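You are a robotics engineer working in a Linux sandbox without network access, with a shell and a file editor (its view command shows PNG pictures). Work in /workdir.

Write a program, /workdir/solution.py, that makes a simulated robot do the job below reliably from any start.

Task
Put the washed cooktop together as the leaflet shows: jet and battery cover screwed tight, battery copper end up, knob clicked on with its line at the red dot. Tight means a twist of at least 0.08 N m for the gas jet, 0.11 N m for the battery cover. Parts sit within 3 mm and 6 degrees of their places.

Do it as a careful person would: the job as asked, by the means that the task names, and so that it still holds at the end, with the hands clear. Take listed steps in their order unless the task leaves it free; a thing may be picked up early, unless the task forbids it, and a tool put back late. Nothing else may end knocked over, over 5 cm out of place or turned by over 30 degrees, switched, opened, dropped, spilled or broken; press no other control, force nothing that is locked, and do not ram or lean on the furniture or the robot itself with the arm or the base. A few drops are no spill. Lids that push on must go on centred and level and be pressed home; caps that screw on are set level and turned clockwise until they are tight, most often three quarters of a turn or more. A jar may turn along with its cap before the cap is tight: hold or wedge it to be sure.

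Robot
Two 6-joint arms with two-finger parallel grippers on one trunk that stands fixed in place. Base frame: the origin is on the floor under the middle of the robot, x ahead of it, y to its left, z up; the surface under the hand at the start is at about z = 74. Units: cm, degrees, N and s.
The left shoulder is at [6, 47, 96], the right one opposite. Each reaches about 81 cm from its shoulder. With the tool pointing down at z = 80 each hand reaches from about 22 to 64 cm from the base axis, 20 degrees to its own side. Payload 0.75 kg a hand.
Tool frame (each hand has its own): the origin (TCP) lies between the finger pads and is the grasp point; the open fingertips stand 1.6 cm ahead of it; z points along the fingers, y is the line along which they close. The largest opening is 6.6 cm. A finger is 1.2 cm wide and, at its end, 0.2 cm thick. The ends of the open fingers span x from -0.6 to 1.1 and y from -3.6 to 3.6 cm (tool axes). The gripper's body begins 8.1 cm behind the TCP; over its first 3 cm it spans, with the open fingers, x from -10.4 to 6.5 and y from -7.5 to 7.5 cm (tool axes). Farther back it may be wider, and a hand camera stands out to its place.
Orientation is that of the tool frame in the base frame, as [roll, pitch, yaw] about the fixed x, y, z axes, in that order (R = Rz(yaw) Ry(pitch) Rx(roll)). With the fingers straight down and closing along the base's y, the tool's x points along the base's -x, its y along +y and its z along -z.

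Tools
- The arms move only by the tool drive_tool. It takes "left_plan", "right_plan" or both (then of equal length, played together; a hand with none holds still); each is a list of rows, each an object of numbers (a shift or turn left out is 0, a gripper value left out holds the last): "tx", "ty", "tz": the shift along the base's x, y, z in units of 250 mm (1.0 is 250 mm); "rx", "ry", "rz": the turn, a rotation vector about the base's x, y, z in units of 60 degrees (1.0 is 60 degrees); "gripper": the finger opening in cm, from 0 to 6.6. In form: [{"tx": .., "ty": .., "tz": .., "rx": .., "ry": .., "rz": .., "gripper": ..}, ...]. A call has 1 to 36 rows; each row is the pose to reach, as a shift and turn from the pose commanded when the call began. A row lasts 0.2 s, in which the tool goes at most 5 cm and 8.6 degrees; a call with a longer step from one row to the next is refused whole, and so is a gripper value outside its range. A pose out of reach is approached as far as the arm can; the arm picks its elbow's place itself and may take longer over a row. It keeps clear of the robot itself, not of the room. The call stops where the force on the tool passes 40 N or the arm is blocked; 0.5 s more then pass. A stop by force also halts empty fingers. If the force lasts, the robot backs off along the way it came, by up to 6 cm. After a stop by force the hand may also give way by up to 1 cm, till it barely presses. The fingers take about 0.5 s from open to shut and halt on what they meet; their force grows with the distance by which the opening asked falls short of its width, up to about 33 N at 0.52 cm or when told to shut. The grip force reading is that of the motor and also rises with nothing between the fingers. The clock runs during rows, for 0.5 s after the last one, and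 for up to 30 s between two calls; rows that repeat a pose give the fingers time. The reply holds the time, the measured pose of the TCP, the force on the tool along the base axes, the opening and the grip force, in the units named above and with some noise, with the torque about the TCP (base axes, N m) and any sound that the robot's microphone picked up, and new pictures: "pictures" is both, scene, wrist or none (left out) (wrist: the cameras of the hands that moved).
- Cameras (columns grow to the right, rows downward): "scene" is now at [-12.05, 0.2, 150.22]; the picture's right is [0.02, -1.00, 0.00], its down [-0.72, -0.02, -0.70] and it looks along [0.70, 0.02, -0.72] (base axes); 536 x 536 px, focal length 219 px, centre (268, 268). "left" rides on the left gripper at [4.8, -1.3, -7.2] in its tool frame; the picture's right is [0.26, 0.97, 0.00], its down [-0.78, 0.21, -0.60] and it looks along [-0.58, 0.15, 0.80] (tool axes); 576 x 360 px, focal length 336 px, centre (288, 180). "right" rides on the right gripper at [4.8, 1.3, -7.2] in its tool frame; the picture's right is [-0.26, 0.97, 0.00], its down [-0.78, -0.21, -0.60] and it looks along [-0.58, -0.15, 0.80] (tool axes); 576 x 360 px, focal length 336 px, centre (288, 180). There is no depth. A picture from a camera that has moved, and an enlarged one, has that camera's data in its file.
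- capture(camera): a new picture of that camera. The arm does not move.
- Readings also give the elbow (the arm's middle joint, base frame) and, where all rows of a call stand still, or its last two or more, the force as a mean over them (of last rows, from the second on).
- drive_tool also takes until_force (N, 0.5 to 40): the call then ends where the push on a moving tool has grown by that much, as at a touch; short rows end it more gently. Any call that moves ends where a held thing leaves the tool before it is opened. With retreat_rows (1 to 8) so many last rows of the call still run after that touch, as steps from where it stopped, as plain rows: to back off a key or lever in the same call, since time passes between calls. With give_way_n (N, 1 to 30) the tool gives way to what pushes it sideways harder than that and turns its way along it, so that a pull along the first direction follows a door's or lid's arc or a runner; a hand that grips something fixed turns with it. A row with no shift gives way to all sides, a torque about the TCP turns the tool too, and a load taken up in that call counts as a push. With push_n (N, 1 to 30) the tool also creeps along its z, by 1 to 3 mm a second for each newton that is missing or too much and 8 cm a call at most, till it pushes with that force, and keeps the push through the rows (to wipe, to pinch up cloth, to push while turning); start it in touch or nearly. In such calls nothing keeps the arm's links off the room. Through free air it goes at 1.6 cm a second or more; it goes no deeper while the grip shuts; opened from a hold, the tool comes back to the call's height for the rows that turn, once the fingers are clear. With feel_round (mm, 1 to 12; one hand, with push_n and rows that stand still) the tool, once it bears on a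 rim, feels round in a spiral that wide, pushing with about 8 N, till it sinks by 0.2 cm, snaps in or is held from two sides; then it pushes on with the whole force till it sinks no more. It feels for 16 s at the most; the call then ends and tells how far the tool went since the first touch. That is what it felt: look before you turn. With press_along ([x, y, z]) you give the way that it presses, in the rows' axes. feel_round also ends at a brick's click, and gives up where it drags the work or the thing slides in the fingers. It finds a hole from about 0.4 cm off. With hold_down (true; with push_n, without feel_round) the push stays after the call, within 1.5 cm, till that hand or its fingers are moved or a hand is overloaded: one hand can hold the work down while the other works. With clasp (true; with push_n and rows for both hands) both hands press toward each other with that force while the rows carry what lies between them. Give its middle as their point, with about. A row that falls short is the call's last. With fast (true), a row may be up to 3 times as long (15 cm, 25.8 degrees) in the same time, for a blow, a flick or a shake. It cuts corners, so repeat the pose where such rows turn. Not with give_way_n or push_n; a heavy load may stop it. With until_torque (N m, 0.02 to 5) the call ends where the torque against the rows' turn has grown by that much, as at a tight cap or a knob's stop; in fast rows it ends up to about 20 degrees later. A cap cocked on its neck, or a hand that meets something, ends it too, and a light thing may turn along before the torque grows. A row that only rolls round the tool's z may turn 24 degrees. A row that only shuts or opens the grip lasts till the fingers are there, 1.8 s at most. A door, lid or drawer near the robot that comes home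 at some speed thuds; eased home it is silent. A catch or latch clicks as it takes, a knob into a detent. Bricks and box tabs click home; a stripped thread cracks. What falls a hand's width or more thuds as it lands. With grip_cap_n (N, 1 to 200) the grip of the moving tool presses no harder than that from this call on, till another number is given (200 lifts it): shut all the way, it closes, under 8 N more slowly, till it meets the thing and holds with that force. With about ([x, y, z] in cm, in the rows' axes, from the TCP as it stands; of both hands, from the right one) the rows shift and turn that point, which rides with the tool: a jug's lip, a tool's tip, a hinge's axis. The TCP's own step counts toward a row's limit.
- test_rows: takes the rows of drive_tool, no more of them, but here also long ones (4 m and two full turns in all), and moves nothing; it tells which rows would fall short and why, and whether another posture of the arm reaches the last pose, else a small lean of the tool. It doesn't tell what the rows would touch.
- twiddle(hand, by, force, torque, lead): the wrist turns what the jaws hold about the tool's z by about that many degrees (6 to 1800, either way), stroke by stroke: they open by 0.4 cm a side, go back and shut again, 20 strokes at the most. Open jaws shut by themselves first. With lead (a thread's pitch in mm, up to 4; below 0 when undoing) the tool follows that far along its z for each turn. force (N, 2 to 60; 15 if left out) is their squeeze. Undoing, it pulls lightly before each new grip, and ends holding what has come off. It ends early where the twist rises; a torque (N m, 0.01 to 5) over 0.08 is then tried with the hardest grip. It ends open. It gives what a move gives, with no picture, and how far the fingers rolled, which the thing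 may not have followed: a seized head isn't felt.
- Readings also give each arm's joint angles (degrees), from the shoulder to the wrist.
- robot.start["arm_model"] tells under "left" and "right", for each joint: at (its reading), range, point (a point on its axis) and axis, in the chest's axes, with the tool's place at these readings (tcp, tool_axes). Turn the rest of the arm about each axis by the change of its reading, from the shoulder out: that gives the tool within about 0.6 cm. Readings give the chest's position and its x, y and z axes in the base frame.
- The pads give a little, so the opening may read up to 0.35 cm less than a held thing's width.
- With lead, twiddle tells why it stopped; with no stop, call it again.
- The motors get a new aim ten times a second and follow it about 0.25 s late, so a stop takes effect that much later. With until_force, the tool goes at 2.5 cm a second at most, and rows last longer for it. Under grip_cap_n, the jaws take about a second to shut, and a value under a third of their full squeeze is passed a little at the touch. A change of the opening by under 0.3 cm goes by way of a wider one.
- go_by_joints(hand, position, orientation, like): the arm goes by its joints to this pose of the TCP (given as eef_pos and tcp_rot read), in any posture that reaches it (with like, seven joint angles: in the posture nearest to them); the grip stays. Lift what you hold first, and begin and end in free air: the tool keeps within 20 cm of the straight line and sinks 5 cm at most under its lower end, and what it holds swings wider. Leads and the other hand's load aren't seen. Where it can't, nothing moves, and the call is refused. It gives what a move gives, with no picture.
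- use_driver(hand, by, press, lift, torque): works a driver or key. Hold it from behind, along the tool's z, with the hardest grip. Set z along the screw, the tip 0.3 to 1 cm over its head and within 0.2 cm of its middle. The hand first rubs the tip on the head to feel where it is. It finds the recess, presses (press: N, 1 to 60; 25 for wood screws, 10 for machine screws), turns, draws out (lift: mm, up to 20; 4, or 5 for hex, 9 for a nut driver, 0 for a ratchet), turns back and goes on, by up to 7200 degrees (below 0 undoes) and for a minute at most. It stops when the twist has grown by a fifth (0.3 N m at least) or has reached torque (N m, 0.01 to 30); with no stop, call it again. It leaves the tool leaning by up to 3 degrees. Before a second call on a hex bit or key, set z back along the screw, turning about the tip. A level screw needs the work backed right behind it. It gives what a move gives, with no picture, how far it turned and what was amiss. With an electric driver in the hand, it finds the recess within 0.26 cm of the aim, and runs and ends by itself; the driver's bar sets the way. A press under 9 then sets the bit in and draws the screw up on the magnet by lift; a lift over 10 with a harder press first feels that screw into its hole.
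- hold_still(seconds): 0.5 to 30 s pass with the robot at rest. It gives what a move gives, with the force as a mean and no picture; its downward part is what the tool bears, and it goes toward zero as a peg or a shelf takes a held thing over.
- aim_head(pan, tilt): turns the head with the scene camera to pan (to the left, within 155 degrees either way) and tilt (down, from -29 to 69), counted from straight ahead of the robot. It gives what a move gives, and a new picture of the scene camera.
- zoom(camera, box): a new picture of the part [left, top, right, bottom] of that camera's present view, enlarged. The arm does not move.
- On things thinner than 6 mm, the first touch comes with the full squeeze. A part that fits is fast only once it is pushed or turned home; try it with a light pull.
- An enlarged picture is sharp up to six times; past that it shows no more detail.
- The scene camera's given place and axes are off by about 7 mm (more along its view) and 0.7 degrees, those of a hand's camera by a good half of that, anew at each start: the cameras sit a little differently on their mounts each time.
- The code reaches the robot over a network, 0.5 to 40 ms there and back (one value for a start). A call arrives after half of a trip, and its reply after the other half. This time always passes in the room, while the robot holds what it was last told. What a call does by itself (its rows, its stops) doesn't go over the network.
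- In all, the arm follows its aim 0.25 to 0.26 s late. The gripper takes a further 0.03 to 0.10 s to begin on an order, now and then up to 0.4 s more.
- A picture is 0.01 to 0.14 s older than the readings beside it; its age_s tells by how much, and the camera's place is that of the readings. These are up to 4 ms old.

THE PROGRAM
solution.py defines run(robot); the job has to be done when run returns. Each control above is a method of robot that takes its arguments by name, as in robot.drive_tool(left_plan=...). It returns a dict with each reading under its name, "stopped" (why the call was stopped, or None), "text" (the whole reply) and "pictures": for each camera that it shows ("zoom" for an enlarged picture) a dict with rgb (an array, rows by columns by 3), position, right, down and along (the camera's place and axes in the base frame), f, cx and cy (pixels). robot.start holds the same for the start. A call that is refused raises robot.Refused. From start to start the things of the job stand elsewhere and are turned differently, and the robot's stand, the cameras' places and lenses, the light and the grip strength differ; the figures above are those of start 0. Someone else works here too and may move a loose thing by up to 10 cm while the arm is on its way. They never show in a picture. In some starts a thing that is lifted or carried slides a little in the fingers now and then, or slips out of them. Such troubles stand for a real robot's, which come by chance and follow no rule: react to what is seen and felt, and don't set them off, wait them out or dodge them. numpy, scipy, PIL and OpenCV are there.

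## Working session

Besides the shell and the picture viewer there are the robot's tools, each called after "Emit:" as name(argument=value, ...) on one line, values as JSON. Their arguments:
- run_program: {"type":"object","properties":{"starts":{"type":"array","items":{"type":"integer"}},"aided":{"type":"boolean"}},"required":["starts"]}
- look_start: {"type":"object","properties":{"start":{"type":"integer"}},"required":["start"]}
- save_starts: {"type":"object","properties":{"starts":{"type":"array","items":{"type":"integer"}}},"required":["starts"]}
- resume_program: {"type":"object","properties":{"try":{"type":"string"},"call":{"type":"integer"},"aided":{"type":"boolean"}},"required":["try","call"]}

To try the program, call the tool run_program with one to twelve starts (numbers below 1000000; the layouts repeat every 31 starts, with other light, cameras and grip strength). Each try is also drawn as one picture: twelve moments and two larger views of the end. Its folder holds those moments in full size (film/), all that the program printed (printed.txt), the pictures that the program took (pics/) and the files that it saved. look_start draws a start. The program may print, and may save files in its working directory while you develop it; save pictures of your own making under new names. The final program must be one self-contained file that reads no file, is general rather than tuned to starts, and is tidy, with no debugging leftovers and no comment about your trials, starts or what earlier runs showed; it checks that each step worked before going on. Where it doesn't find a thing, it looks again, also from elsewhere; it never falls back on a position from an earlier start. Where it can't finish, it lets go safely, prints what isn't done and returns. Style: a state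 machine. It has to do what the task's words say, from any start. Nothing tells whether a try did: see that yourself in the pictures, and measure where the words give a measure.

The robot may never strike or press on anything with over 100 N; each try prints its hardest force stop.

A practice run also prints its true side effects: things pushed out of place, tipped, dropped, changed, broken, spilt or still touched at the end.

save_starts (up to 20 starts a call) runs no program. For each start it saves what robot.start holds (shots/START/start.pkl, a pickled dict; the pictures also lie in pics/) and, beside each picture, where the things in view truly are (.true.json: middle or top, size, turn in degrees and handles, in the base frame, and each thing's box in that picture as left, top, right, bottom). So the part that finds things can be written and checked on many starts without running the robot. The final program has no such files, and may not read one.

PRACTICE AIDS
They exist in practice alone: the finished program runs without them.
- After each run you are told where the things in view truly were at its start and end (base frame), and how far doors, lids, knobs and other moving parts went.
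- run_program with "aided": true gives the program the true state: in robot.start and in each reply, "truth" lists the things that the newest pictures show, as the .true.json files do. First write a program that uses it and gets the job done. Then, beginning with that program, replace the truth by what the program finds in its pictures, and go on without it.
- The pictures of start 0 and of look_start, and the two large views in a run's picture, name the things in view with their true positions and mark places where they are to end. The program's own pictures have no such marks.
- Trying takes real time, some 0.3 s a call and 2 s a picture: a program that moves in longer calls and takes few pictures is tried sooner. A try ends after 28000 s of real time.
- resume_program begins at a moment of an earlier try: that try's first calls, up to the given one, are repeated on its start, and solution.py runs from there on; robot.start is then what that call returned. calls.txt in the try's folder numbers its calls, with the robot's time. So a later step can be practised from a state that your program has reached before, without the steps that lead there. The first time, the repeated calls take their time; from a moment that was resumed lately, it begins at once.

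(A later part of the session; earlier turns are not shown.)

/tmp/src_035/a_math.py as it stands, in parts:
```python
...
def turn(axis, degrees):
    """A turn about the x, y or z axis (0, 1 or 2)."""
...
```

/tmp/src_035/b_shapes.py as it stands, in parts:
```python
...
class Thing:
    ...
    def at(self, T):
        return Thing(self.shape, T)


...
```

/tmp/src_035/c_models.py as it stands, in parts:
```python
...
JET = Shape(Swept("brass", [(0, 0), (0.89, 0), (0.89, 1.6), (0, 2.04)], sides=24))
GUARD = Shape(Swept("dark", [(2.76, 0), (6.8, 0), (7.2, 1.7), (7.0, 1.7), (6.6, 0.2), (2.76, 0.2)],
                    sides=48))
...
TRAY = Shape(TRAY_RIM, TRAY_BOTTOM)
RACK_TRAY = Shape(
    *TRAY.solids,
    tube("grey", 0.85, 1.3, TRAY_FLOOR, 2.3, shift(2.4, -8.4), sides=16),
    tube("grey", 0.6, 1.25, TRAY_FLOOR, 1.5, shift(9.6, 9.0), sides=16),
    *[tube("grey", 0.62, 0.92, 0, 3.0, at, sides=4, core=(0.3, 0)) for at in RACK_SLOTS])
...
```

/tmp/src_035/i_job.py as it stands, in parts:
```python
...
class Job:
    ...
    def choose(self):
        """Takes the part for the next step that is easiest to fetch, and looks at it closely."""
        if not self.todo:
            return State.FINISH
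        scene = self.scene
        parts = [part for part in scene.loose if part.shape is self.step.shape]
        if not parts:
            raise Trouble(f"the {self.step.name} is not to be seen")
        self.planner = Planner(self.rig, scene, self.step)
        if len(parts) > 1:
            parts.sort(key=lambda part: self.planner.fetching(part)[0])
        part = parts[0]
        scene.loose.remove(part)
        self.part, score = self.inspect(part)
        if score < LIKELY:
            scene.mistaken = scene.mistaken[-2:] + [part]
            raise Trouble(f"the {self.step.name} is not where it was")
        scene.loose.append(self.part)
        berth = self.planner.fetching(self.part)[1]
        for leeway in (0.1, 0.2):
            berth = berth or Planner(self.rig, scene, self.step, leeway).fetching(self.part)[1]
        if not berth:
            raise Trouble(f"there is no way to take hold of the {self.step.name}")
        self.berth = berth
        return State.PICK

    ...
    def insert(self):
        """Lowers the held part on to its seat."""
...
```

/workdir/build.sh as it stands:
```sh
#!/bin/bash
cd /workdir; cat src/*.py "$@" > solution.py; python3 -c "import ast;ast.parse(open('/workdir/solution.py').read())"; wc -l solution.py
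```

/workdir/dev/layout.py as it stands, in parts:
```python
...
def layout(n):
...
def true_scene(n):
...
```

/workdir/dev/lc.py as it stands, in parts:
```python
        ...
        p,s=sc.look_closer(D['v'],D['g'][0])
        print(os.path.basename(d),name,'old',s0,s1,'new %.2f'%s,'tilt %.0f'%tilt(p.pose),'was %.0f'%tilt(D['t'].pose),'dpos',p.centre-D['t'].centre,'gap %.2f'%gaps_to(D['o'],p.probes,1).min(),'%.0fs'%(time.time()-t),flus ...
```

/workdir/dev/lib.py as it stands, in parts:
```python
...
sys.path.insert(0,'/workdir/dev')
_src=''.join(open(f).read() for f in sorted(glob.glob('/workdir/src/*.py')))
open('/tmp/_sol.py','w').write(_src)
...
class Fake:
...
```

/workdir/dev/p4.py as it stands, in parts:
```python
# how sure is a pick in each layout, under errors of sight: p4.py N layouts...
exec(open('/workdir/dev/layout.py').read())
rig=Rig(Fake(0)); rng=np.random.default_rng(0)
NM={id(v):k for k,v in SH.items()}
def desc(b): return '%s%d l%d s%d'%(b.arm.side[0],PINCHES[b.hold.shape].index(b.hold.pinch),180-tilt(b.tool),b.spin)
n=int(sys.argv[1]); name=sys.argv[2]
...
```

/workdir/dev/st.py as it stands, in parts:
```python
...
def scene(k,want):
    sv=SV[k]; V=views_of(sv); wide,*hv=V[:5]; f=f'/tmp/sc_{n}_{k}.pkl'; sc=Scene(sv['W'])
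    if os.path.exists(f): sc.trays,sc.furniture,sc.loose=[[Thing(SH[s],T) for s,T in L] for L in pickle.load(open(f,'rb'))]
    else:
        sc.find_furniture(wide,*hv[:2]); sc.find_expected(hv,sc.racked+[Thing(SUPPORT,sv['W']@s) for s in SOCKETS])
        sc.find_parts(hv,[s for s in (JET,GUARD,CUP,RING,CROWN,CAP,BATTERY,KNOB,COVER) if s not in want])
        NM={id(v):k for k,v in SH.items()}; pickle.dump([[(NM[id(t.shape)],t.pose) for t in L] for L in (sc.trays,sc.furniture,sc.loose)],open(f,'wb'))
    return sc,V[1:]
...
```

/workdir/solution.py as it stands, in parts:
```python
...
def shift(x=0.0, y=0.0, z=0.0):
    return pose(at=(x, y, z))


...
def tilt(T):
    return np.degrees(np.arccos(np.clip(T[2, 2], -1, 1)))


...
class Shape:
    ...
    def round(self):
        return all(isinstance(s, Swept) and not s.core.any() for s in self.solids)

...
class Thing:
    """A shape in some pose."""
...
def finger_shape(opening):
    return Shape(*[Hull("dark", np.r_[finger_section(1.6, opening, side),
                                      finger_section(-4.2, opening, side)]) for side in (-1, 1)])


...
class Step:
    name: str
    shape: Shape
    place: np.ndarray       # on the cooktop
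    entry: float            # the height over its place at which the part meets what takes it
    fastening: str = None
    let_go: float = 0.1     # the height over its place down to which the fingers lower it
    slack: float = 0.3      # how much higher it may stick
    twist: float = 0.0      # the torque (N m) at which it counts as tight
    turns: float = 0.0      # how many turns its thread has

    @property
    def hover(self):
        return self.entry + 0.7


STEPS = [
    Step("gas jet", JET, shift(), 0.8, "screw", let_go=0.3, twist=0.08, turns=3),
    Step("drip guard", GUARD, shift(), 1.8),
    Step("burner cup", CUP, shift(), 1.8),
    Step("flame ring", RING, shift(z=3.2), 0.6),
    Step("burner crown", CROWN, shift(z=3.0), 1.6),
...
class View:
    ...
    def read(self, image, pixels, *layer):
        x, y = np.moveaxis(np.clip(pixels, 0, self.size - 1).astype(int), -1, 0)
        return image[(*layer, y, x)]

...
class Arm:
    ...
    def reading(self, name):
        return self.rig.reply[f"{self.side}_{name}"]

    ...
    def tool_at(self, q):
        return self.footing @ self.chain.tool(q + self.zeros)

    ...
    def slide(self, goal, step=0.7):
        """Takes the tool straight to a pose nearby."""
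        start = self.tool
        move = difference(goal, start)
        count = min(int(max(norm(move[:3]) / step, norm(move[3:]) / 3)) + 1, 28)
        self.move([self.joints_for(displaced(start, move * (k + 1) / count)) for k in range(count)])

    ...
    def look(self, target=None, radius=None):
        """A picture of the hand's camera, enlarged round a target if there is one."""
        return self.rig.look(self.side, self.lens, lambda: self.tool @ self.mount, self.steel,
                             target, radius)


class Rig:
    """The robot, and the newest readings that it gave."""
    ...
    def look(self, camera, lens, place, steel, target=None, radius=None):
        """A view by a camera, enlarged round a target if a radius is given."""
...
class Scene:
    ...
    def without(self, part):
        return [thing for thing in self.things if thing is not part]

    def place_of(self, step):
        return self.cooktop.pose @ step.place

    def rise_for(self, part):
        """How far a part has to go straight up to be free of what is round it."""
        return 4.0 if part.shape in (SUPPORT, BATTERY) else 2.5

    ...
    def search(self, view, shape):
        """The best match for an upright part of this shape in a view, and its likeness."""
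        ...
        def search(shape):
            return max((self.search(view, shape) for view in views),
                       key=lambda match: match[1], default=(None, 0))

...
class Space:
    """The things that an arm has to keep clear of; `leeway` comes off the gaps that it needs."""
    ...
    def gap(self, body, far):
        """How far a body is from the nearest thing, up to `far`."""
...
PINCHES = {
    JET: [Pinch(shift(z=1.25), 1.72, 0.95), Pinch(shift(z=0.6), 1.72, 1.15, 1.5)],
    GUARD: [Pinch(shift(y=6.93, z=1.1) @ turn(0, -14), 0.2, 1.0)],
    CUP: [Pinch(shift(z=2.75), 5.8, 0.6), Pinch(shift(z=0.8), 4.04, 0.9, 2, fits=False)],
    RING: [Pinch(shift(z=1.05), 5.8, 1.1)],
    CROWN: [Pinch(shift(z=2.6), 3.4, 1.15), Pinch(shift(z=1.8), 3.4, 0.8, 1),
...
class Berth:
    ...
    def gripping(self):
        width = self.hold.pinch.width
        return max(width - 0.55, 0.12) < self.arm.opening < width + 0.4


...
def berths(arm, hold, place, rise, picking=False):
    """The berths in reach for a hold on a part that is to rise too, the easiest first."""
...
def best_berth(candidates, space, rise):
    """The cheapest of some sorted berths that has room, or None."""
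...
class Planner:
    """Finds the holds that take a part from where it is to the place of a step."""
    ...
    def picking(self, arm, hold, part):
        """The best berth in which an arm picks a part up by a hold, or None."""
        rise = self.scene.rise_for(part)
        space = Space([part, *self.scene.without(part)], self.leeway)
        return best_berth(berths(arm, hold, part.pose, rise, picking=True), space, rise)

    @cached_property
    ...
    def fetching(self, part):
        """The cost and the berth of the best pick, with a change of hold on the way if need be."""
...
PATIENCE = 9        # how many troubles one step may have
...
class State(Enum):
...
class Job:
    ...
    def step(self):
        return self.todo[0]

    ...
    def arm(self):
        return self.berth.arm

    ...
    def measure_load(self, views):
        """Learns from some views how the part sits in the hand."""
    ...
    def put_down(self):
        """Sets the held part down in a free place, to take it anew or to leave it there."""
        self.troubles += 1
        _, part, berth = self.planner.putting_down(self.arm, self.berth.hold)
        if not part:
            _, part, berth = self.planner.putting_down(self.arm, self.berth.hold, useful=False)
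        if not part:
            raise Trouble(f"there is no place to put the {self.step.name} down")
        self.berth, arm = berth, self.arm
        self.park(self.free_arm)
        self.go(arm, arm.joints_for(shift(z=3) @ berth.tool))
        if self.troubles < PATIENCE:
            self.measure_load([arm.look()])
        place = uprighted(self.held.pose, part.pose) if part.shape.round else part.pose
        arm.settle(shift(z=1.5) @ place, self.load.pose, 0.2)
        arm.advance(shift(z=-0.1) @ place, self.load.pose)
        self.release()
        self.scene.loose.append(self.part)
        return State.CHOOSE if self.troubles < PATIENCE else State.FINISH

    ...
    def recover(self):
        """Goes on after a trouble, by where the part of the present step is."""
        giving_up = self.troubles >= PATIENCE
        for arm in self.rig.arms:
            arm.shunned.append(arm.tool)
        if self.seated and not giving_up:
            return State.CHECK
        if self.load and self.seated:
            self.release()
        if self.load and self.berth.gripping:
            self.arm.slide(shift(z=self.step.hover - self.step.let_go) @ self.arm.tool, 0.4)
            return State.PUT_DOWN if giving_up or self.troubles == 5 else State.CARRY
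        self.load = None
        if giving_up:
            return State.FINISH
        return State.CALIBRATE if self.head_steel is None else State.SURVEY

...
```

View /tmp/m.png

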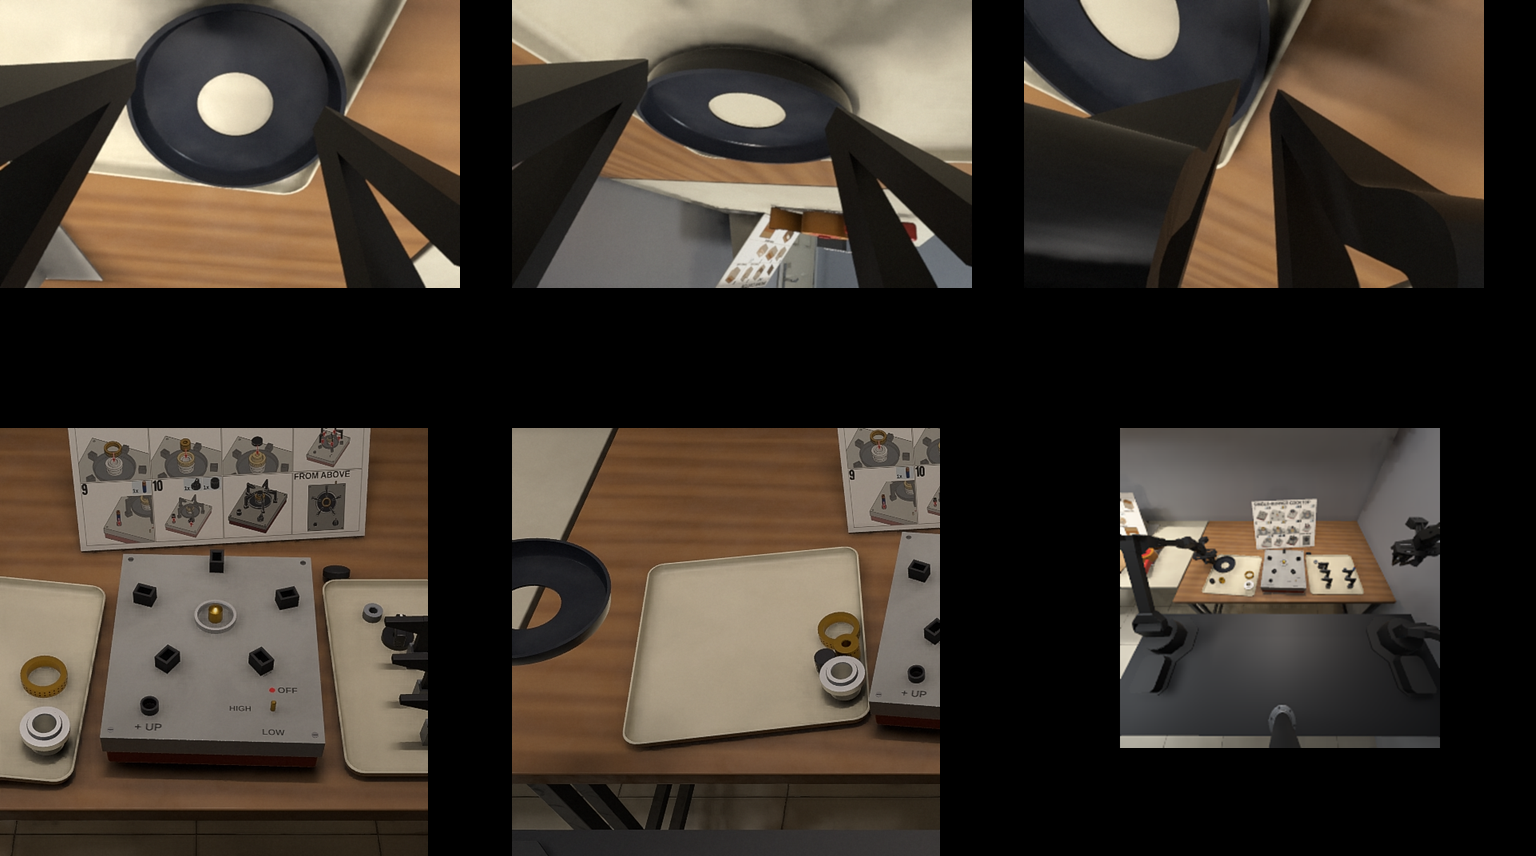

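```bash
cd /workdir && python3 - <<'EOF'
import glob,re,collections,numpy as np
D=collections.defaultdict(list)
for f in sorted(glob.glob('/workdir/runs/0[23]*_start*/trace.txt')):
    st=name=None
    for l in open(f):
        m=re.match(r'\s*[\d.]+ ([A-Z_]+) (.*?)( q2.*)?$',l)
        if m and m.group(1) not in('TROUBLE','STOP'): st=m.group(1); name=re.sub(r' \d','',m.group(2)).strip()
        m=re.search(r'grip (left|right) 0 -> ([-\d.]+) ([-\d.]+)',l)
        if m and st in('PICK','HAND_OVER'): D[name].append((float(m[2]),float(m[3])))
for k,v in D.items():
    v=np.array(v); print(k,len(v),sorted(collections.Counter(v[:,0].round(2) if k=='drip guard' else v[:,0].round(1)).items()).__repr__().replace('np.float64',''),'force',v[:,1].min(),v[:,1].max())
EOF
grep -h -A4 "held thing left" runs/02[6-9]*/trace.txt runs/03*/trace.txt | grep -v "  reg" | cut -c1-150 | head -40; cat exp/trace.py | head -70; grep -n "def probes" -A14 solution.py; sed -n 360,369p solution.py
```

```text
gas jet 71 [((1.6), 8), ((1.7), 63)] force 19.8 33.6
drip guard 68 [((0.2), 3), ((0.21), 5), ((0.22), 17), ((0.23), 3), ((0.24), 2), ((0.25), 3), ((0.26), 4), ((0.27), 2), ((0.28), 4), ((0.29), 4), ((0.3), 2), ((0.31), 6), ((0.32), 5), ((0.33), 2), ((0.34), 6)] force 19.9 33.4
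burner cup 74 [((3.9), 1), ((4.0), 1), ((5.5), 15), ((5.6), 25), ((5.7), 32)] force 19.5 33.6
flame ring 70 [((5.5), 3), ((5.6), 23), ((5.7), 42), ((5.8), 2)] force 19.6 33.8
burner crown 68 [((3.2), 21), ((3.3), 47)] force 20.0 33.6
burner cap 67 [((3.5), 1), ((3.6), 37), ((3.7), 29)] force 19.7 33.8
pan support 445 [((0.9), 202), ((1.0), 219), ((1.5), 19), ((1.6), 2), ((1.7), 1), ((1.8), 1), ((2.0), 1)] force 19.2 33.7
battery 68 [((1.2), 22), ((1.3), 46)] force 19.6 33.6
knob 68 [((1.2), 63), ((1.4), 3), ((3.9), 2)] force 20.2 33.5
battery cover 67 [((2.8), 61), ((2.9), 6)] force 20.2 33.6
1119.8   STOP stopped in row 8 (right hand): the held thing left the tool; the commanded pose is now the measured one
1119.8 TROUBLE the right arm was stopped: stopped in row 8 (right hand): the held thing left the tool; the commanded pose is now the measured one
1119.8 RECOVER burner cap
1119.8 SURVEY burner cap
1124.8      search cap 0.5 [38.76 30.56 75.42]
1124.8      search cap 0.74 [ 73.45 -35.14  74.9 ]
--
 542.4   STOP stopped in row 9 (right hand): the held thing left the tool; the commanded pose is now the measured one
 542.4 TROUBLE the right arm was stopped: stopped in row 9 (right hand): the held thing left the tool; the commanded pose is now the measured one
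 542.4 RECOVER pan support 2
 542.4 SURVEY pan support 2
 547.3   TRUTH [('pan support fi', [37.1, -22.4, 75.1], 81)]
 547.3   found [('support', [45.2, -24.9, 78.6], 0), ('support', [51.2, -24.9, 78.6], 0), ('support', [36.8, -9.2, 77.1], 89), ('support', [45.2, -38.
--
 693.1   STOP stopped in row 11 (right hand): the held thing left the tool; the commanded pose is now the measured one
 693.1 TROUBLE the right arm was stopped: stopped in row 11 (right hand): the held thing left the tool; the commanded pose is now the measured one
 693.1 RECOVER pan support 5
 693.1 SURVEY pan support 5
 698.0   TRUTH [('burner cap', [47.7, -25.2, 75.4], 25), ('pan support fi', [41.2, -23.3, 76.6], 76), ('pan support fi', [31.5, -28.4, 75.3], 58)]
 698.0   found [('guard', [45.0, 35.1, 75.3], 0), ('cap', [48.3, -24.4, 75.4], 26), ('jet', [46.5, -43.2, 75.4], 0), ('knob', [49.2, -32.3, 75.8], 0),
--
 338.1   STOP stopped in row 4 (left hand): the held thing left the tool; the commanded pose is now the measured one
 338.1 TROUBLE the left arm was stopped: stopped in row 4 (left hand): the held thing left the tool; the commanded pose is now the measured one
 338.1 RECOVER pan support 1
 338.1 SURVEY pan support 1
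 343.5      search support 0.3 [52.24 17.65 78.6 ]
 343.5   sought ['support'] () got [] cpu 1.33
--
 659.4   STOP stopped in row 8 (left hand): the held thing left the tool; the commanded pose is now the measured one
 659.4 TROUBLE the left arm was stopped: stopped in row 8 (left hand): the held thing left the tool; the commanded pose is now the measured one
 659.4 RECOVER flame ring
 659.4 SURVEY flame ring
 664.2      search ring 0.69 [56.52 19.43 75.1 ]
 664.2      search ring 0.7 [56.5  19.43 75.1 ]
--
1177.3   STOP stopped in row 1 (right hand): the held thing left the tool; the commanded pose is now the measured one
1177.3 TROUBLE the right arm was stopped: stopped in row 1 (right hand): the held thing left the tool; the commanded pose is now the measured one
1177.3 RECOVER pan support 3
1177.3 SURVEY pan support 3
1182.2   found [('support', [33.9, -24.9, 78.6], 0), ('cover', [38.9, 30.7, 75.7], 0), ('knob', [56.0, -29.5, 75.8], 0), ('battery', [49.6, -43.0, 76.


import time as _time, pickle as _pickle, traceback as _tb, os as _os
np.set_printoptions(precision=2,suppress=True,linewidth=220)
_J={}; _F=open('trace.txt','w') if __name__!='__dev__' else None
_NM={id(v):k.lower() for k,v in list(globals().items()) if isinstance(v,Shape)}
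def LOG(*a):
    j=_J.get('j'); print('%6.1f'%(j.rig.reply['time'] if j else 0),*[round(float(x),2) if isinstance(x,float) else x for x in a],file=_F,flush=True)
def _draw(view,things,others=()):
    im=(255*(np.clip(view.rgb,0,255)/255.)**.7).astype(np.uint8)
    for i,t in enumerate(things):
        P,_=outline(view,t,[o for o in list(things)+list(others) if o is not t],120)
        for p in view.project(P): im[max(int(p[1])-1,0):int(p[1])+1,int(p[0])]=((0,255,0),(255,0,255),(0,255,255))[min(i,2)]
    return im
def SAVE(tag,views,things,others=()):
    _J['n']=_J.get('n',0)+1; name='o%03d_%s.jpg'%(_J['n'],tag)
    ims=[_draw(v,things,others) for v in views]; ims=[cv2.resize(i,(i.shape[1]*360//i.shape[0],360)) for i in ims]
    if ims: cv2.imwrite(name,np.hstack(ims)[...,::-1],[cv2.IMWRITE_JPEG_QUALITY,88])
    return name
_snap=snap; _confirm=confirm
def confirm(views,g,others,*a,**k):
    _J['in']=1; r=_confirm(views,g,others,*a,**k); _J['in']=0; _seen(views,[g],others,r); return r
def snap(views,guesses,others,*a,**k):
    r=_snap(views,guesses,others,*a,**k)
    if not _J.get('in') and _J['state']!='choose': _seen(views,guesses,others,r)
    return r
def _seen(views,guesses,others,r):
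    j=_J['j']
    if _J.get('state') not in('survey',):
        t=r[0]; nm=SAVE(_J['state']+'_'+_NM[id(t.shape)],views,[t,j.scene.cooktop],others); g=guesses[0]
        LOG('  snap',nm,'score',r[1],'moved',difference(uprighted(g.pose,t.pose) if t.shape.round else t.pose,g.pose),'at',t.centre,'tilt',tilt(t.pose))
        if _J.get('dump'): _pickle.dump(dict(views=[dict(rgb=v.rgb.astype(np.uint8),f=v.f,cx=v.middle[0],cy=v.middle[1],place=v.place,steel=v.steel,hands=v.hands) for v in views],guesses=[g.pose for g in guesses],shape=_NM[id(t.shape)],found=t.pose,W=j.scene.cooktop.pose,things=[(_NM[id(o.shape)],o.pose) for o in others if id(o.shape) in _NM],hands=[(a.side,a.tool,a.opening,a.q) for a in j.rig.arms]),open(nm[:-4]+'.pkl','wb'))
_register=register
_look=Rig.look
def _looked(self,*a):
    v=_look(self,*a); v.hands=[(a.side,a.tool,a.opening,[t.pose for t in a.body()]) for a in self.arms]; return v
Rig.look=_looked
_sw=Arm.swing
def _swing(s,point,angle,**k):
    T=s.tool; r=_sw(s,point,angle,**k)
    if angle<0: LOG('  swing',difference(s.tool,T)[5],'off',apply(s.tool@inverse(T),point)-point,'tq',np.array(s.reading('ft_torque')),'F',np.array(s.reading('force')),*_J.get('truth',lambda:[])())
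    return r
Arm.swing=_swing
_fc=Scene.find_cooktop
def _find_cooktop(s,view,*a):
    old=s.cooktop.pose; r=_fc(s,view,*a)
    if s.cooktop.pose is not old: LOG('  COOKTOP moved',difference(s.cooktop.pose,old),SAVE('cooktop',[view],[s.cooktop],s.fitted))
    return r
Scene.find_cooktop=_find_cooktop
def register(view,*a):
    p=view.place; r=_register(view,*a); D=view.place@inverse(p); LOG('  reg',r,apply(D,a[2])-a[2]); return r
def _wrap(cls,name,after):
    f=getattr(cls,name)
    def g(self,*a,**k):
        t=self.rig.reply['time']; r=f(self,*a,**k); after(self,r,self.rig.reply['time']-t,*a,**k); return r
    setattr(cls,name,g)
def _settled(s,r,dt,goal,tip=np.eye(4),within=.08):
    if within<.12: LOG('  settle',s.side,difference(s.tool@tip,goal),'dt',dt)
_wrap(Arm,'settle',_settled)
_wrap(Arm,'advance',lambda s,r,dt,*a,**k:LOG('  advance left',r,'dt',dt))
_wrap(Arm,'grip',lambda s,r,dt,o,*a,**k:LOG('  grip',s.side,o,'->',s.reading('grip_width'),s.reading('finger_force'),s.rig.reply.get('sound') or ''))
def _nudged(s,r,dt,w,tip,pushing=False,stride=None):
    if pushing: j=_J['j']; LOG('   push',w,'h',(s.tool@tip)[2,3]-j.scene.place_of(j.step)[2,3],'F',np.array(s.reading('force')).round().astype(int),'lag',(s.aim-s.q)[1:3])
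_wrap(Arm,'nudge',_nudged); _wrap(Arm,'circle',lambda s,r,dt,tip,rad:LOG('   circle',rad,'h',(s.tool@tip)[2,3]-_J['j'].scene.place_of(_J['j'].step)[2,3]))
def _called(self,control,**k):
    r=_call(self,control,**k)
    if r.get('stopped'): LOG('  STOP',r['stopped'])
    for l in r['text'].split('\n'):
        if 'sound' in l.lower() or 'heard' in l.lower(): LOG('  SOUND',l)
    return r
211:    def probes(self):
212-        """Surface points that stand for the body in tests for room."""
213-        points = np.r_[self.vertices, self.skin[0]]
214-        cells = np.round(points / max(self.radius / 7, 0.3))
215-        return points[np.unique(cells, axis=0, return_index=True)[1]]
216-
217-    @cached_property
218-    def round(self):
219-        return all(isinstance(s, Swept) and not s.core.any() for s in self.solids)
220-
221-    @cached_property
222-    def rests(self):
223-        """The poses in which the body can lie on the level z = 0, but for a turn about z."""
224-        weight = self.vertices[self.faces].mean(1).T @ self.areas / self.areas.sum()
225-        planes, rests = ConvexHull(self.vertices.round(3)).equations, [np.eye(4)]
--
261:    def probes(self):
262-        return apply(self.pose, self.shape.probes)
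263-
264-    def at(self, T):
265-        return Thing(self.shape, T)
266-
267-
268-def gaps_to(things, points, far=2.5):
269-    """How far each point is from the nearest of the things, up to `far`."""
270-    gaps = np.full(len(points), float(far))
271-    for thing in things:
272-        near = norm(points - thing.centre) < thing.shape.radius + far
273-        if near.any():
274-            inside = apply(inverse(thing.pose), points[near])
275-            gaps[near] = np.minimum(gaps[near], thing.shape.distance(inside, far))
# ---------------------------------------------------------------- the robot's own shape

def finger_section(z, opening, side):
    """The four corners of a finger at a place along the tool's z."""
    part = (1.6 - z) / 5.8
    xs = (-0.133 - 2.07 * part, 0.856 + 1.16 * part)
    ys = np.array([0.573 * part, 0.165 + 2.57 * part]) + opening / 2
    return corners(xs, side * ys, [z])
```

```bash
cd /workdir && python3 - <<'EOF'
import glob
def sub(a,b):
    hits=[f for f in glob.glob('/workdir/src/*.py') if a in open(f).read()]
    assert len(hits)==1,(a,hits)
    s=open(hits[0]).read(); assert s.count(a)==1,a
    open(hits[0],'w').write(s.replace(a,b))
sub('''        """The best berth in which an arm picks a part up by a hold, or None."""
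        rise = self.scene.rise_for(part)
        space = Space([part, *self.scene.without(part)], self.leeway)
        return best_berth(berths(arm, hold, part.pose, rise, picking=True), space, rise)
''','''        """The best berth in which an arm picks up a part, and nothing else, by a hold, or None."""
        rise, around = self.scene.rise_for(part), Space(self.scene.without(part))
        shut = finger_shape(hold.pinch.width)
        alone = (berth for berth in berths(arm, hold, part.pose, rise, picking=True)
                 if around.gap(Thing(shut, berth.tool), 0.5) + self.leeway > 0.1)
        return best_berth(alone, Space([part, *around.things], self.leeway), rise)
''')
sub('''        width = self.hold.pinch.width
        return max(width - 0.55, 0.12) < self.arm.opening < width + 0.4
''','''        """Whether the fingers hold something as wide as the pinch."""
        width = self.hold.pinch.width
        return self.arm.holding and -0.55 < self.arm.opening - width < min(0.4, 1.3 * width)
''')
sub('''    @property
    def tool(self):
        return self.tool_at(self.q)
''','''    @property
    def holding(self):
        """Whether the fingers press on anything."""
        return self.opening > 0.12 and self.reading("finger_force") > 5

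    @property
    def tool(self):
        return self.tool_at(self.q)
''')
sub('''        if self.load and self.berth.gripping:
            self.arm.slide(shift(z=self.step.hover - self.step.let_go) @ self.arm.tool, 0.4)
            return State.PUT_DOWN if giving_up or self.troubles == 5 else State.CARRY
''','''        if self.load and self.arm.holding:
            self.arm.slide(shift(z=self.step.hover - self.step.let_go) @ self.arm.tool, 0.4)
            if self.berth.gripping and not giving_up and self.troubles != 5:
                return State.CARRY
            if self.arm.holding:
                return State.PUT_DOWN
''')
sub('''        if self.troubles < PATIENCE:
            self.measure_load([arm.look()])
''','''        if self.troubles < PATIENCE and berth.gripping:
            self.measure_load([arm.look()])
''')
EOF
./build.sh; python3 dev/lint.py; awk 'length>100' solution.py
cat > dev/p7.py <<'EOF'
# the chosen pick of each step with and without the test of the shut fingers
exec(open('/workdir/dev/layout.py').read())
rig=Rig(Fake(0)); NM={id(v):k for k,v in SH.items()}
def desc(b): return '%s%d l%d s%d'%(b.arm.side[0],PINCHES[b.hold.shape].index(b.hold.pinch),180-tilt(b.tool),b.spin) if b else None
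class Old(Planner):
    def picking(self, arm, hold, part):
        rise = self.scene.rise_for(part)
        return best_berth(berths(arm, hold, part.pose, rise, picking=True), Space([part, *self.scene.without(part)], self.leeway), rise)
only=sys.argv[1].split(',')
for n in map(int,sys.argv[2:]):
    sc=true_scene(n); out=[]
    for st in STEPS:
        P=[p for p in sc.loose if p.shape is st.shape]
        if P:
            p=P[0]
            if only==['all'] or NM[id(st.shape)] in only:
                o=Old(rig,sc,st); c0,b0=o.fetching(p)
                g=Space(sc.without(p)).gap(Thing(finger_shape(b0.hold.pinch.width),b0.tool),1) if b0 else -9
                if g<=0.1:
                    for lw in (0,.1,.2):
                        c,b=Planner(rig,sc,st,lw).fetching(p)
                        if b: break
                    out.append((st.name,'old %.1f'%c0,desc(b0),'gap %.2f'%g,'new %.1f'%c,desc(b),lw))
            sc.loose.remove(p)
        sc.fitted.append(Thing(st.shape,sc.place_of(st)))
    print(n,out,flush=True)
EOF
export OMP_NUM_THREADS=1; (timeout 400 python3 dev/p7.py guard $(seq 0 30) > /tmp/a.txt 2>&1 &  timeout 300 python3 dev/p7.py all 27 1 17 > /tmp/b.txt 2>&1; wait); grep -v "\[\]" /tmp/a.txt; wc -l /tmp/a.txt; cat /tmp/b.txt
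```

```text
2460 solution.py
undefined set()
unused ['align', 'check', 'click', 'finish', 'hand_over', 'insert', 'put_down', 'recover', 'start_thread', 'survey', 'tighten']
self attrs missing set()
31 /tmp/a.txt
27 [('burner cap', 'old inf', None, 'gap -9.00', 'new 2.7', 'r0 l36 s160', 0.1)]
1 []
17 []
```

```bash
cd /workdir && cat > dev/p8.py <<'EOF'
exec(open('/workdir/dev/p7.py').read().split('only=')[0])
rng=np.random.default_rng(1)
for n,tr in ((27,(49.4,29.9,-95)),(1,(49.5,31.1,-96)),(28,(51.1,31.7,-102))):
  for it in range(6):
    sc=true_scene(n); sc.trays=[t for t in sc.trays if t.shape is RACK_TRAY]
    d=rng.normal(0,.25,2)*(it>0); true=Thing(TRAY,shift(tr[0],tr[1],74)@turn(2,tr[2]+90))
    sc.trays.insert(0,true.at(shift(*d)@true.pose))
    sc.loose=[p for p in sc.loose if p.shape is not JET]; sc.fitted.append(Thing(JET,sc.place_of(STEPS[0])))
    p=[p for p in sc.loose if p.shape is GUARD][0]; out=[]
    for P in (Old,Planner):
        c,b=P(rig,sc,STEPS[1]).fetching(p)
        out.append(('%.1f'%c,desc(b),['%.2f'%Space([true]).gap(Thing(finger_shape(w),b.tool),1) for w in (0.2,b.hold.opening)]))
    print(n,d,out,flush=True)
EOF
python3 dev/p8.py; python3 dev/p4.py 27 cap 14 | grep tilt
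```

```text
27 [0. 0.] [('0.7', 'l0 l14 s120', ['0.49', '0.31']), ('0.7', 'l0 l14 s120', ['0.49', '0.31'])]
27 [ 0.08 -0.33] [('0.5', 'l0 l18 s70', ['0.07', '0.12']), ('0.7', 'l0 l14 s120', ['0.49', '0.31'])]
27 [0.23 0.11] [('0.7', 'l0 l14 s110', ['0.49', '0.28']), ('0.7', 'l0 l14 s110', ['0.49', '0.28'])]
27 [-0.13  0.15] [('0.7', 'l0 l14 s110', ['0.49', '0.28']), ('0.7', 'l0 l14 s110', ['0.49', '0.28'])]
27 [0.09 0.07] [('0.7', 'l0 l14 s110', ['0.49', '0.28']), ('0.7', 'l0 l14 s110', ['0.49', '0.28'])]
27 [0.01 0.14] [('0.7', 'l0 l14 s110', ['0.49', '0.28']), ('0.7', 'l0 l14 s110', ['0.49', '0.28'])]
1 [-0. -0.] [('0.9', 'l0 l14 s110', ['0.49', '0.31']), ('0.9', 'l0 l14 s110', ['0.49', '0.31'])]
1 [-0.12  0.15] [('0.9', 'l0 l14 s110', ['0.49', '0.31']), ('0.9', 'l0 l14 s110', ['0.49', '0.31'])]
1 [ 0.01 -0.07] [('0.9', 'l0 l14 s110', ['0.49', '0.31']), ('0.9', 'l0 l14 s110', ['0.49', '0.31'])]
1 [-0.2  -0.06] [('0.9', 'l0 l14 s110', ['0.49', '0.31']), ('0.9', 'l0 l14 s110', ['0.49', '0.31'])]
1 [ 0.   -0.07] [('0.9', 'l0 l14 s110', ['0.49', '0.31']), ('0.9', 'l0 l14 s110', ['0.49', '0.31'])]
1 [0.32 0.25] [('0.9', 'l0 l14 s110', ['0.49', '0.31']), ('0.9', 'l0 l14 s110', ['0.49', '0.31'])]
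28 [-0. -0.] [('1.0', 'l0 l14 s80', ['0.49', '0.31']), ('1.0', 'l0 l14 s80', ['0.49', '0.31'])]
28 [-0.04 -0.11] [('1.0', 'l0 l14 s80', ['0.49', '0.31']), ('1.0', 'l0 l14 s80', ['0.49', '0.31'])]
28 [0.05 0.05] [('1.0', 'l0 l14 s80', ['0.49', '0.31']), ('1.0', 'l0 l14 s80', ['0.49', '0.31'])]
28 [ 0.53 -0.28] [('1.0', 'l0 l14 s80', ['0.49', '0.31']), ('1.0', 'l0 l14 s80', ['0.49', '0.31'])]
28 [-0.09  0.51] [('1.0', 'l0 l14 s80', ['0.49', '0.31']), ('1.0', 'l0 l14 s80', ['0.49', '0.31'])]
28 [0.16 0.17] [('1.0', 'l0 l14 s80', ['0.49', '0.31']), ('1.0', 'l0 l14 s80', ['0.49', '0.31'])]
0.1 [ 67.3  -18.51  75.02] tilt 26 [ 0. -0.] 2.7 r0 l36 s160 3 8s
0.1 [ 67.46 -18.49  75.02] tilt 26 [0.16 0.03] 3.0 r0 l30 s160 4 8s
0.1 [ 67.16 -18.42  75.02] tilt 26 [-0.13  0.09] 2.7 r0 l36 s160 3 7s
0.1 [ 67.62 -18.28  75.02] tilt 26 [0.33 0.24] 3.5 r0 l34 s170 5 8s
0.2 [ 67.12 -18.83  75.02] tilt 26 [-0.18 -0.32] 4.0 r1 l33 s150 3 12s
0.2 [ 67.14 -18.5   75.02] tilt 26 [-0.16  0.01] 2.3 r0 l30 s160 9 12s
0.2 [ 66.72 -18.57  75.02] tilt 26 [-0.58 -0.05] 2.5 r0 l41 s340 6 12s
0.2 [ 66.98 -18.7   75.02] tilt 26 [-0.31 -0.18] 2.6 r0 l38 s150 7 12s
0.2 [ 67.16 -18.59  75.02] tilt 26 [-0.14 -0.08] 2.6 r0 l30 s160 7 12s
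0 [ 67.4  -18.25  75.02] tilt 26 [0.1  0.26] 3.6 r0 l40 s170 1 4s
0.1 [ 67.26 -18.17  75.02] tilt 26 [-0.03  0.34] 3.0 r0 l30 s160 4 8s
0.1 [ 67.13 -18.43  75.02] tilt 26 [-0.17  0.09] 2.7 r0 l36 s160 2 7s
0.1 [ 67.52 -18.49  75.02] tilt 26 [0.23 0.02] 3.0 r0 l30 s160 5 7s
0.2 [ 67.11 -18.74  75.02] tilt 26 [-0.19 -0.23] 2.5 r0 l36 s340 4 11s
```

```bash
cd /workdir && sed -i 's/for leeway in (0.1, 0.2):/for leeway in (0.1, 0.2, 0.3):/' src/i_job.py && ./build.sh exp/trace.py exp/full.py && python3 -c "import ast;ast.parse(open('solution.py').read())" && cat exp/full.py && tail -25 exp/trace.py && cp -r src /tmp/src_036
```

```text
2570 solution.py
_J['dump']=1
trace_states()
def _hunt(self,views,shape,others,place):
    st=_J['state']; _J['state']='survey'; t=_time.process_time(); r=_hu(self,views,shape,others,place); _J['state']=st
    LOG('     hunt',_NM[id(shape)],place,len(views),'->',r[1],r[0].centre,tilt(r[0].pose),'cpu',_time.process_time()-t); return r
Scene.hunt=_hunt
_lc=Scene.look_closer
def _look_closer(self,views,part):
    st=_J['state']; _J['state']='survey'; r=_lc(self,views,part); _J['state']='closer'; _seen(views,[part],self.without(part),r); _J['state']=st; return r
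Scene.look_closer=_look_closer
_mis=misplacement
def misplacement(part,place):
    r=_mis(part,place); LOG('  misplacement',np.array(r)); return r
def _state(name):
    f=getattr(Job,name)
    def g(self):
        _J['j']=self; _J['state']=name; t=_time.process_time()
        b=self.berth; LOG(name.upper(),self.todo[0].name if self.todo else '',*(['q2=%d %s str%d pinch%d lean%d az%d cost%.1f'%(b.arm.joints_for(b.tool)[2],b.arm.side,b.stroke,PINCHES[b.hold.shape].index(b.hold.pinch),180-tilt(b.tool),heading(b.tool[:,2]),b.cost)] if b and name in('pick','align','start_thread') else []))
        try: r=f(self)
        except Trouble as e: LOG('TROUBLE',e); raise
        if name=='survey': LOG('  found',[(_NM[id(p.shape)],p.centre.round(1).tolist(),int(tilt(p.pose))) for p in self.scene.loose],'missing',[_NM[id(s)] for s in self.missing()],'furn',[(_NM[id(p.shape)],p.pose[:2,3].round(1).tolist()) for p in self.scene.trays+self.scene.furniture[2:]])
        if name=='calibrate': LOG('  W',to_twist(self.scene.cooktop.pose))
        if _time.process_time()-t>8: LOG('  cpu',_time.process_time()-t)
        return r
    setattr(Job,name,g)
def trace_states():
    for s in State: _state(s.name.lower())
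```

Emit:
run_program(starts=[213,244,156,150])

```text
start 213: the program ran to its end; ended at 1808 s after 1058 calls; force stops 0; side effects: none; picture: runs/036_start213/film.png
truly, at the start (base frame, cm): single-burner cooktop middle [50.5, -1.3, 78.3], turned -92.0 degrees; drip guard middle [58.0, 37.3, 75.2], turned -74.0 degrees; burner cup middle [38.8, 19.2, 76.3], turned 147.0 degrees; flame ring middle [48.2, 20.4, 75.1], turned 31.0 degrees; burner crown middle [43.0, 36.1, 75.9], turned -140.0 degrees; burner cap middle [67.2, -18.9, 75.0], turned 76.0 degrees; pan support finger middle [39.1, -25.1, 78.6], turned -90.0 degrees; pan support finger middle [45.1, -25.1, 78.6], turned -90.0 degrees; pan support finger middle [51.1, -25.1, 78.6], turned -90.0 degrees; pan support finger middle [39.1, -38.1, 78.6], turned -90.0 degrees; pan support finger middle [45.1, -38.1, 78.6], turned -90.0 degrees; igniter battery middle [52.4, -46.2, 76.9], turned 139.0 degrees; gas jet middle [55.8, -43.9, 75.4], turned 95.0 degrees; battery cover middle [42.9, 42.2, 75.7], turned -125.0 degrees; gas knob middle [55.4, -25.8, 75.8], turned -97.0 degrees; cream parts tray middle [49.6, -32.0, 75.7], turned -90.0 degrees
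truly, at the end (base frame, cm): single-burner cooktop middle [50.5, -1.3, 78.3], turned -92.0 degrees; drip guard middle [53.0, -1.5, 81.6], turned -95.0 degrees; burner cup middle [52.9, -1.4, 82.7], turned -115.0 degrees; flame ring middle [52.9, -1.3, 84.7], turned 88.0 degrees; burner crown middle [53.0, -1.4, 85.3], turned -83.0 degrees; burner cap middle [53.0, -1.4, 87.0], turned 72.0 degrees; pan support finger middle [60.0, -1.6, 84.9], turned -2.0 degrees; pan support finger middle [47.5, 2.9, 84.9], turned 142.0 degrees; pan support finger middle [47.2, -5.3, 84.9], turned -146.0 degrees; pan support finger middle [55.3, 5.1, 84.9], turned 70.0 degrees; pan support finger middle [55.0, -8.1, 84.9], turned -74.0 degrees; battery cover middle [38.9, 6.2, 82.2], turned -105.0 degrees; gas knob middle [38.8, -7.8, 82.2], turned -91.0 degrees; cream parts tray middle [49.4, -32.2, 75.7], turned -90.0 degrees; cream parts tray middle [49.4, 29.9, 74.8], turned -95.0 degrees

start 244: the program ran to its end; ended at 1835 s after 1088 calls; force stops 0; side effects: none; picture: runs/036_start244/film.png
truly, at the start (base frame, cm): single-burner cooktop middle [50.5, -1.3, 78.3], turned -92.0 degrees; drip guard middle [58.0, 37.3, 75.2], turned -74.0 degrees; burner cup middle [38.8, 19.2, 76.3], turned 147.0 degrees; flame ring middle [48.2, 20.4, 75.1], turned 31.0 degrees; burner crown middle [43.0, 36.1, 75.9], turned -140.0 degrees; burner cap middle [67.2, -18.9, 75.0], turned 76.0 degrees; pan support finger middle [39.1, -25.1, 78.6], turned -90.0 degrees; pan support finger middle [45.1, -25.1, 78.6], turned -90.0 degrees; pan support finger middle [51.1, -25.1, 78.6], turned -90.0 degrees; pan support finger middle [39.1, -38.1,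 78.6], turned -90.0 degrees; pan support finger middle [45.1, -38.1, 78.6], turned -90.0 degrees; igniter battery middle [52.4, -46.2, 76.9], turned 139.0 degrees; gas jet middle [55.8, -43.9, 75.4], turned 95.0 degrees; battery cover middle [42.9, 42.2, 75.7], turned -125.0 degrees; gas knob middle [55.4, -25.8, 75.8], turned -97.0 degrees; cream parts tray middle [49.6, -32.0, 75.7], turned -90.0 degrees
truly, at the end (base frame, cm): single-burner cooktop middle [50.5, -1.3, 78.3], turned -92.0 degrees; drip guard middle [53.0, -1.3, 81.6], turned -83.0 degrees; burner cup middle [53.0, -1.3, 82.7], turned -123.0 degrees; flame ring middle [53.0, -1.3, 84.7], turned 69.0 degrees; burner cap middle [53.0, -1.2, 87.0], turned 68.0 degrees; pan support finger middle [60.0, -1.6, 84.9], turned -2.0 degrees; pan support finger middle [47.5, 2.8, 84.9], turned 142.0 degrees; pan support finger middle [47.3, -5.3, 84.9], turned -146.0 degrees; pan support finger middle [55.4, 5.1, 84.9], turned 70.0 degrees; pan support finger middle [55.0, -8.1, 84.9], turned -74.0 degrees; battery cover middle [39.0, 6.2, 82.2], turned -105.0 degrees; gas knob middle [38.8, -7.8, 82.2], turned -91.0 degrees; cream parts tray middle [49.6, -32.0, 75.7], turned -90.0 degrees; cream parts tray middle [49.4, 29.9, 74.8], turned -95.0 degrees
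insert: the pan support 2 does not go in

start 156: the program ran to its end; ended at 1841 s after 1051 calls; force stops 0; side effects: none; picture: runs/036_start156/film.png
truly, at the start (base frame, cm): single-burner cooktop middle [52.3, -1.0, 78.3], turned -89.0 degrees; drip guard middle [58.6, 37.3, 75.2], turned -84.0 degrees; burner cup middle [41.0, 25.2, 76.3], turned 179.0 degrees; flame ring middle [50.0, 21.5, 75.1], turned -123.0 degrees; burner crown middle [36.4, 37.8, 75.9], turned 87.0 degrees; burner cap middle [51.8, -17.8, 75.4], turned 104.0 degrees; pan support finger middle [39.1, -25.1, 78.6], turned -90.0 degrees; pan support finger middle [45.1, -25.1, 78.6], turned -90.0 degrees; pan support finger middle [51.1, -25.1, 78.6], turned -90.0 degrees; pan support finger middle [39.1, -38.1, 78.6], turned -90.0 degrees; pan support finger middle [45.1, -38.1, 78.6], turned -90.0 degrees; igniter battery middle [50.6, -45.1, 76.9], turned 1.0 degrees; gas jet middle [45.6, -51.8, 75.0], turned 171.0 degrees; battery cover middle [42.7, 44.2, 75.7], turned 33.0 degrees; gas knob middle [78.0, -34.4, 75.4], turned -44.0 degrees; cream parts tray middle [49.6, -32.0, 75.7], turned -90.0 degrees
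truly, at the end (base frame, cm): single-burner cooktop middle [52.2, -0.9, 78.3], turned -89.0 degrees; drip guard middle [54.7, -0.8, 81.6], turned -71.0 degrees; burner cup middle [54.7, -0.8, 82.7], turned 65.0 degrees; flame ring middle [54.7, -0.8, 84.7], turned -73.0 degrees; burner cap middle [54.8, -0.8, 87.0], turned -125.0 degrees; pan support finger middle [56.8, 5.8, 84.9], turned 73.0 degrees; pan support finger middle [49.1, 3.2, 84.9], turned 145.0 degrees; pan support finger middle [61.7, -0.7, 84.9], turned 1.0 degrees; pan support finger middle [57.0, -7.4, 84.9], turned -71.0 degrees; pan support finger middle [49.2, -5.1, 84.9], turned -143.0 degrees; battery cover middle [42.7, 44.2, 75.7], turned 33.0 degrees; gas knob middle [86.2, -34.7, 75.4], turned -35.0 degrees; cream parts tray middle [49.6, -32.0, 75.7], turned -90.0 degrees; cream parts tray middle [49.4, 31.1, 74.8], turned -96.0 degrees
pick: the knob is not where it was
choose: there is no way to take hold of the knob
choose: there is no way to take hold of the knob
choose: there is no way to take hold of the knob
choose: there is no way to take hold of the knob
choose: there is no way to take hold of the knob
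choose: there is no way to take hold of the knob
choose: there is no way to take hold of the knob
choose: there is no way to take hold of the knob
Not done: knob, battery cover

start 150: the program ran to its end; ended at 1779 s after 1075 calls; force stops 0; side effects: none; picture: runs/036_start150/film.png
truly, at the start (base frame, cm): single-burner cooktop middle [51.7, -2.0, 78.3], turned -88.0 degrees; drip guard middle [61.7, 35.4, 75.2], turned -17.0 degrees; burner cup middle [51.7, 17.2, 76.3], turned 56.0 degrees; flame ring middle [61.6, 19.9, 75.1], turned -92.0 degrees; burner crown middle [46.4, 39.2, 75.9], turned 1.0 degrees; burner cap middle [61.4, -29.4, 75.3], turned 5.0 degrees; pan support finger middle [39.1, -25.1, 78.6], turned -90.0 degrees; pan support finger middle [45.1, -25.1, 78.6], turned -90.0 degrees; pan support finger middle [51.1, -25.1, 78.6], turned -90.0 degrees; pan support finger middle [39.1, -38.1, 78.6], turned -90.0 degrees; pan support finger middle [45.1, -38.1, 78.6], turned -90.0 degrees; igniter battery middle [52.0, -43.2, 76.9], turned -73.0 degrees; gas jet middle [70.6, -44.1, 75.0], turned 180.0 degrees; battery cover middle [36.6, 48.5, 75.3], turned 116.0 degrees; gas knob middle [69.7, -38.6, 75.4], turned 51.0 degrees; cream parts tray middle [49.6, -32.0, 75.7], turned -90.0 degrees
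truly, at the end (base frame, cm): single-burner cooktop middle [51.5, -2.0, 78.3], turned -89.0 degrees; drip guard middle [54.1, -2.0, 81.6], turned -111.0 degrees; burner cup middle [54.1, -2.0, 82.7], turned 93.0 degrees; flame ring middle [54.1, -2.1, 84.7], turned -93.0 degrees; burner cap middle [54.0, -2.0, 87.0], turned -19.0 degrees; pan support finger middle [48.3, 2.0, 84.9], turned 145.0 degrees; pan support finger middle [48.5, -6.2, 84.9], turned -143.0 degrees; pan support finger middle [56.1, 4.7, 84.9], turned 73.0 degrees; pan support finger middle [56.3, -8.6, 84.9], turned -71.0 degrees; battery cover middle [39.6, 4.9, 82.2], turned 69.0 degrees; gas knob middle [40.2, -9.1, 82.2], turned -88.0 degrees; cream parts tray middle [49.5, -32.1, 75.7], turned -90.0 degrees; cream parts tray middle [53.0, 29.4, 74.8], turned -92.0 degrees
```

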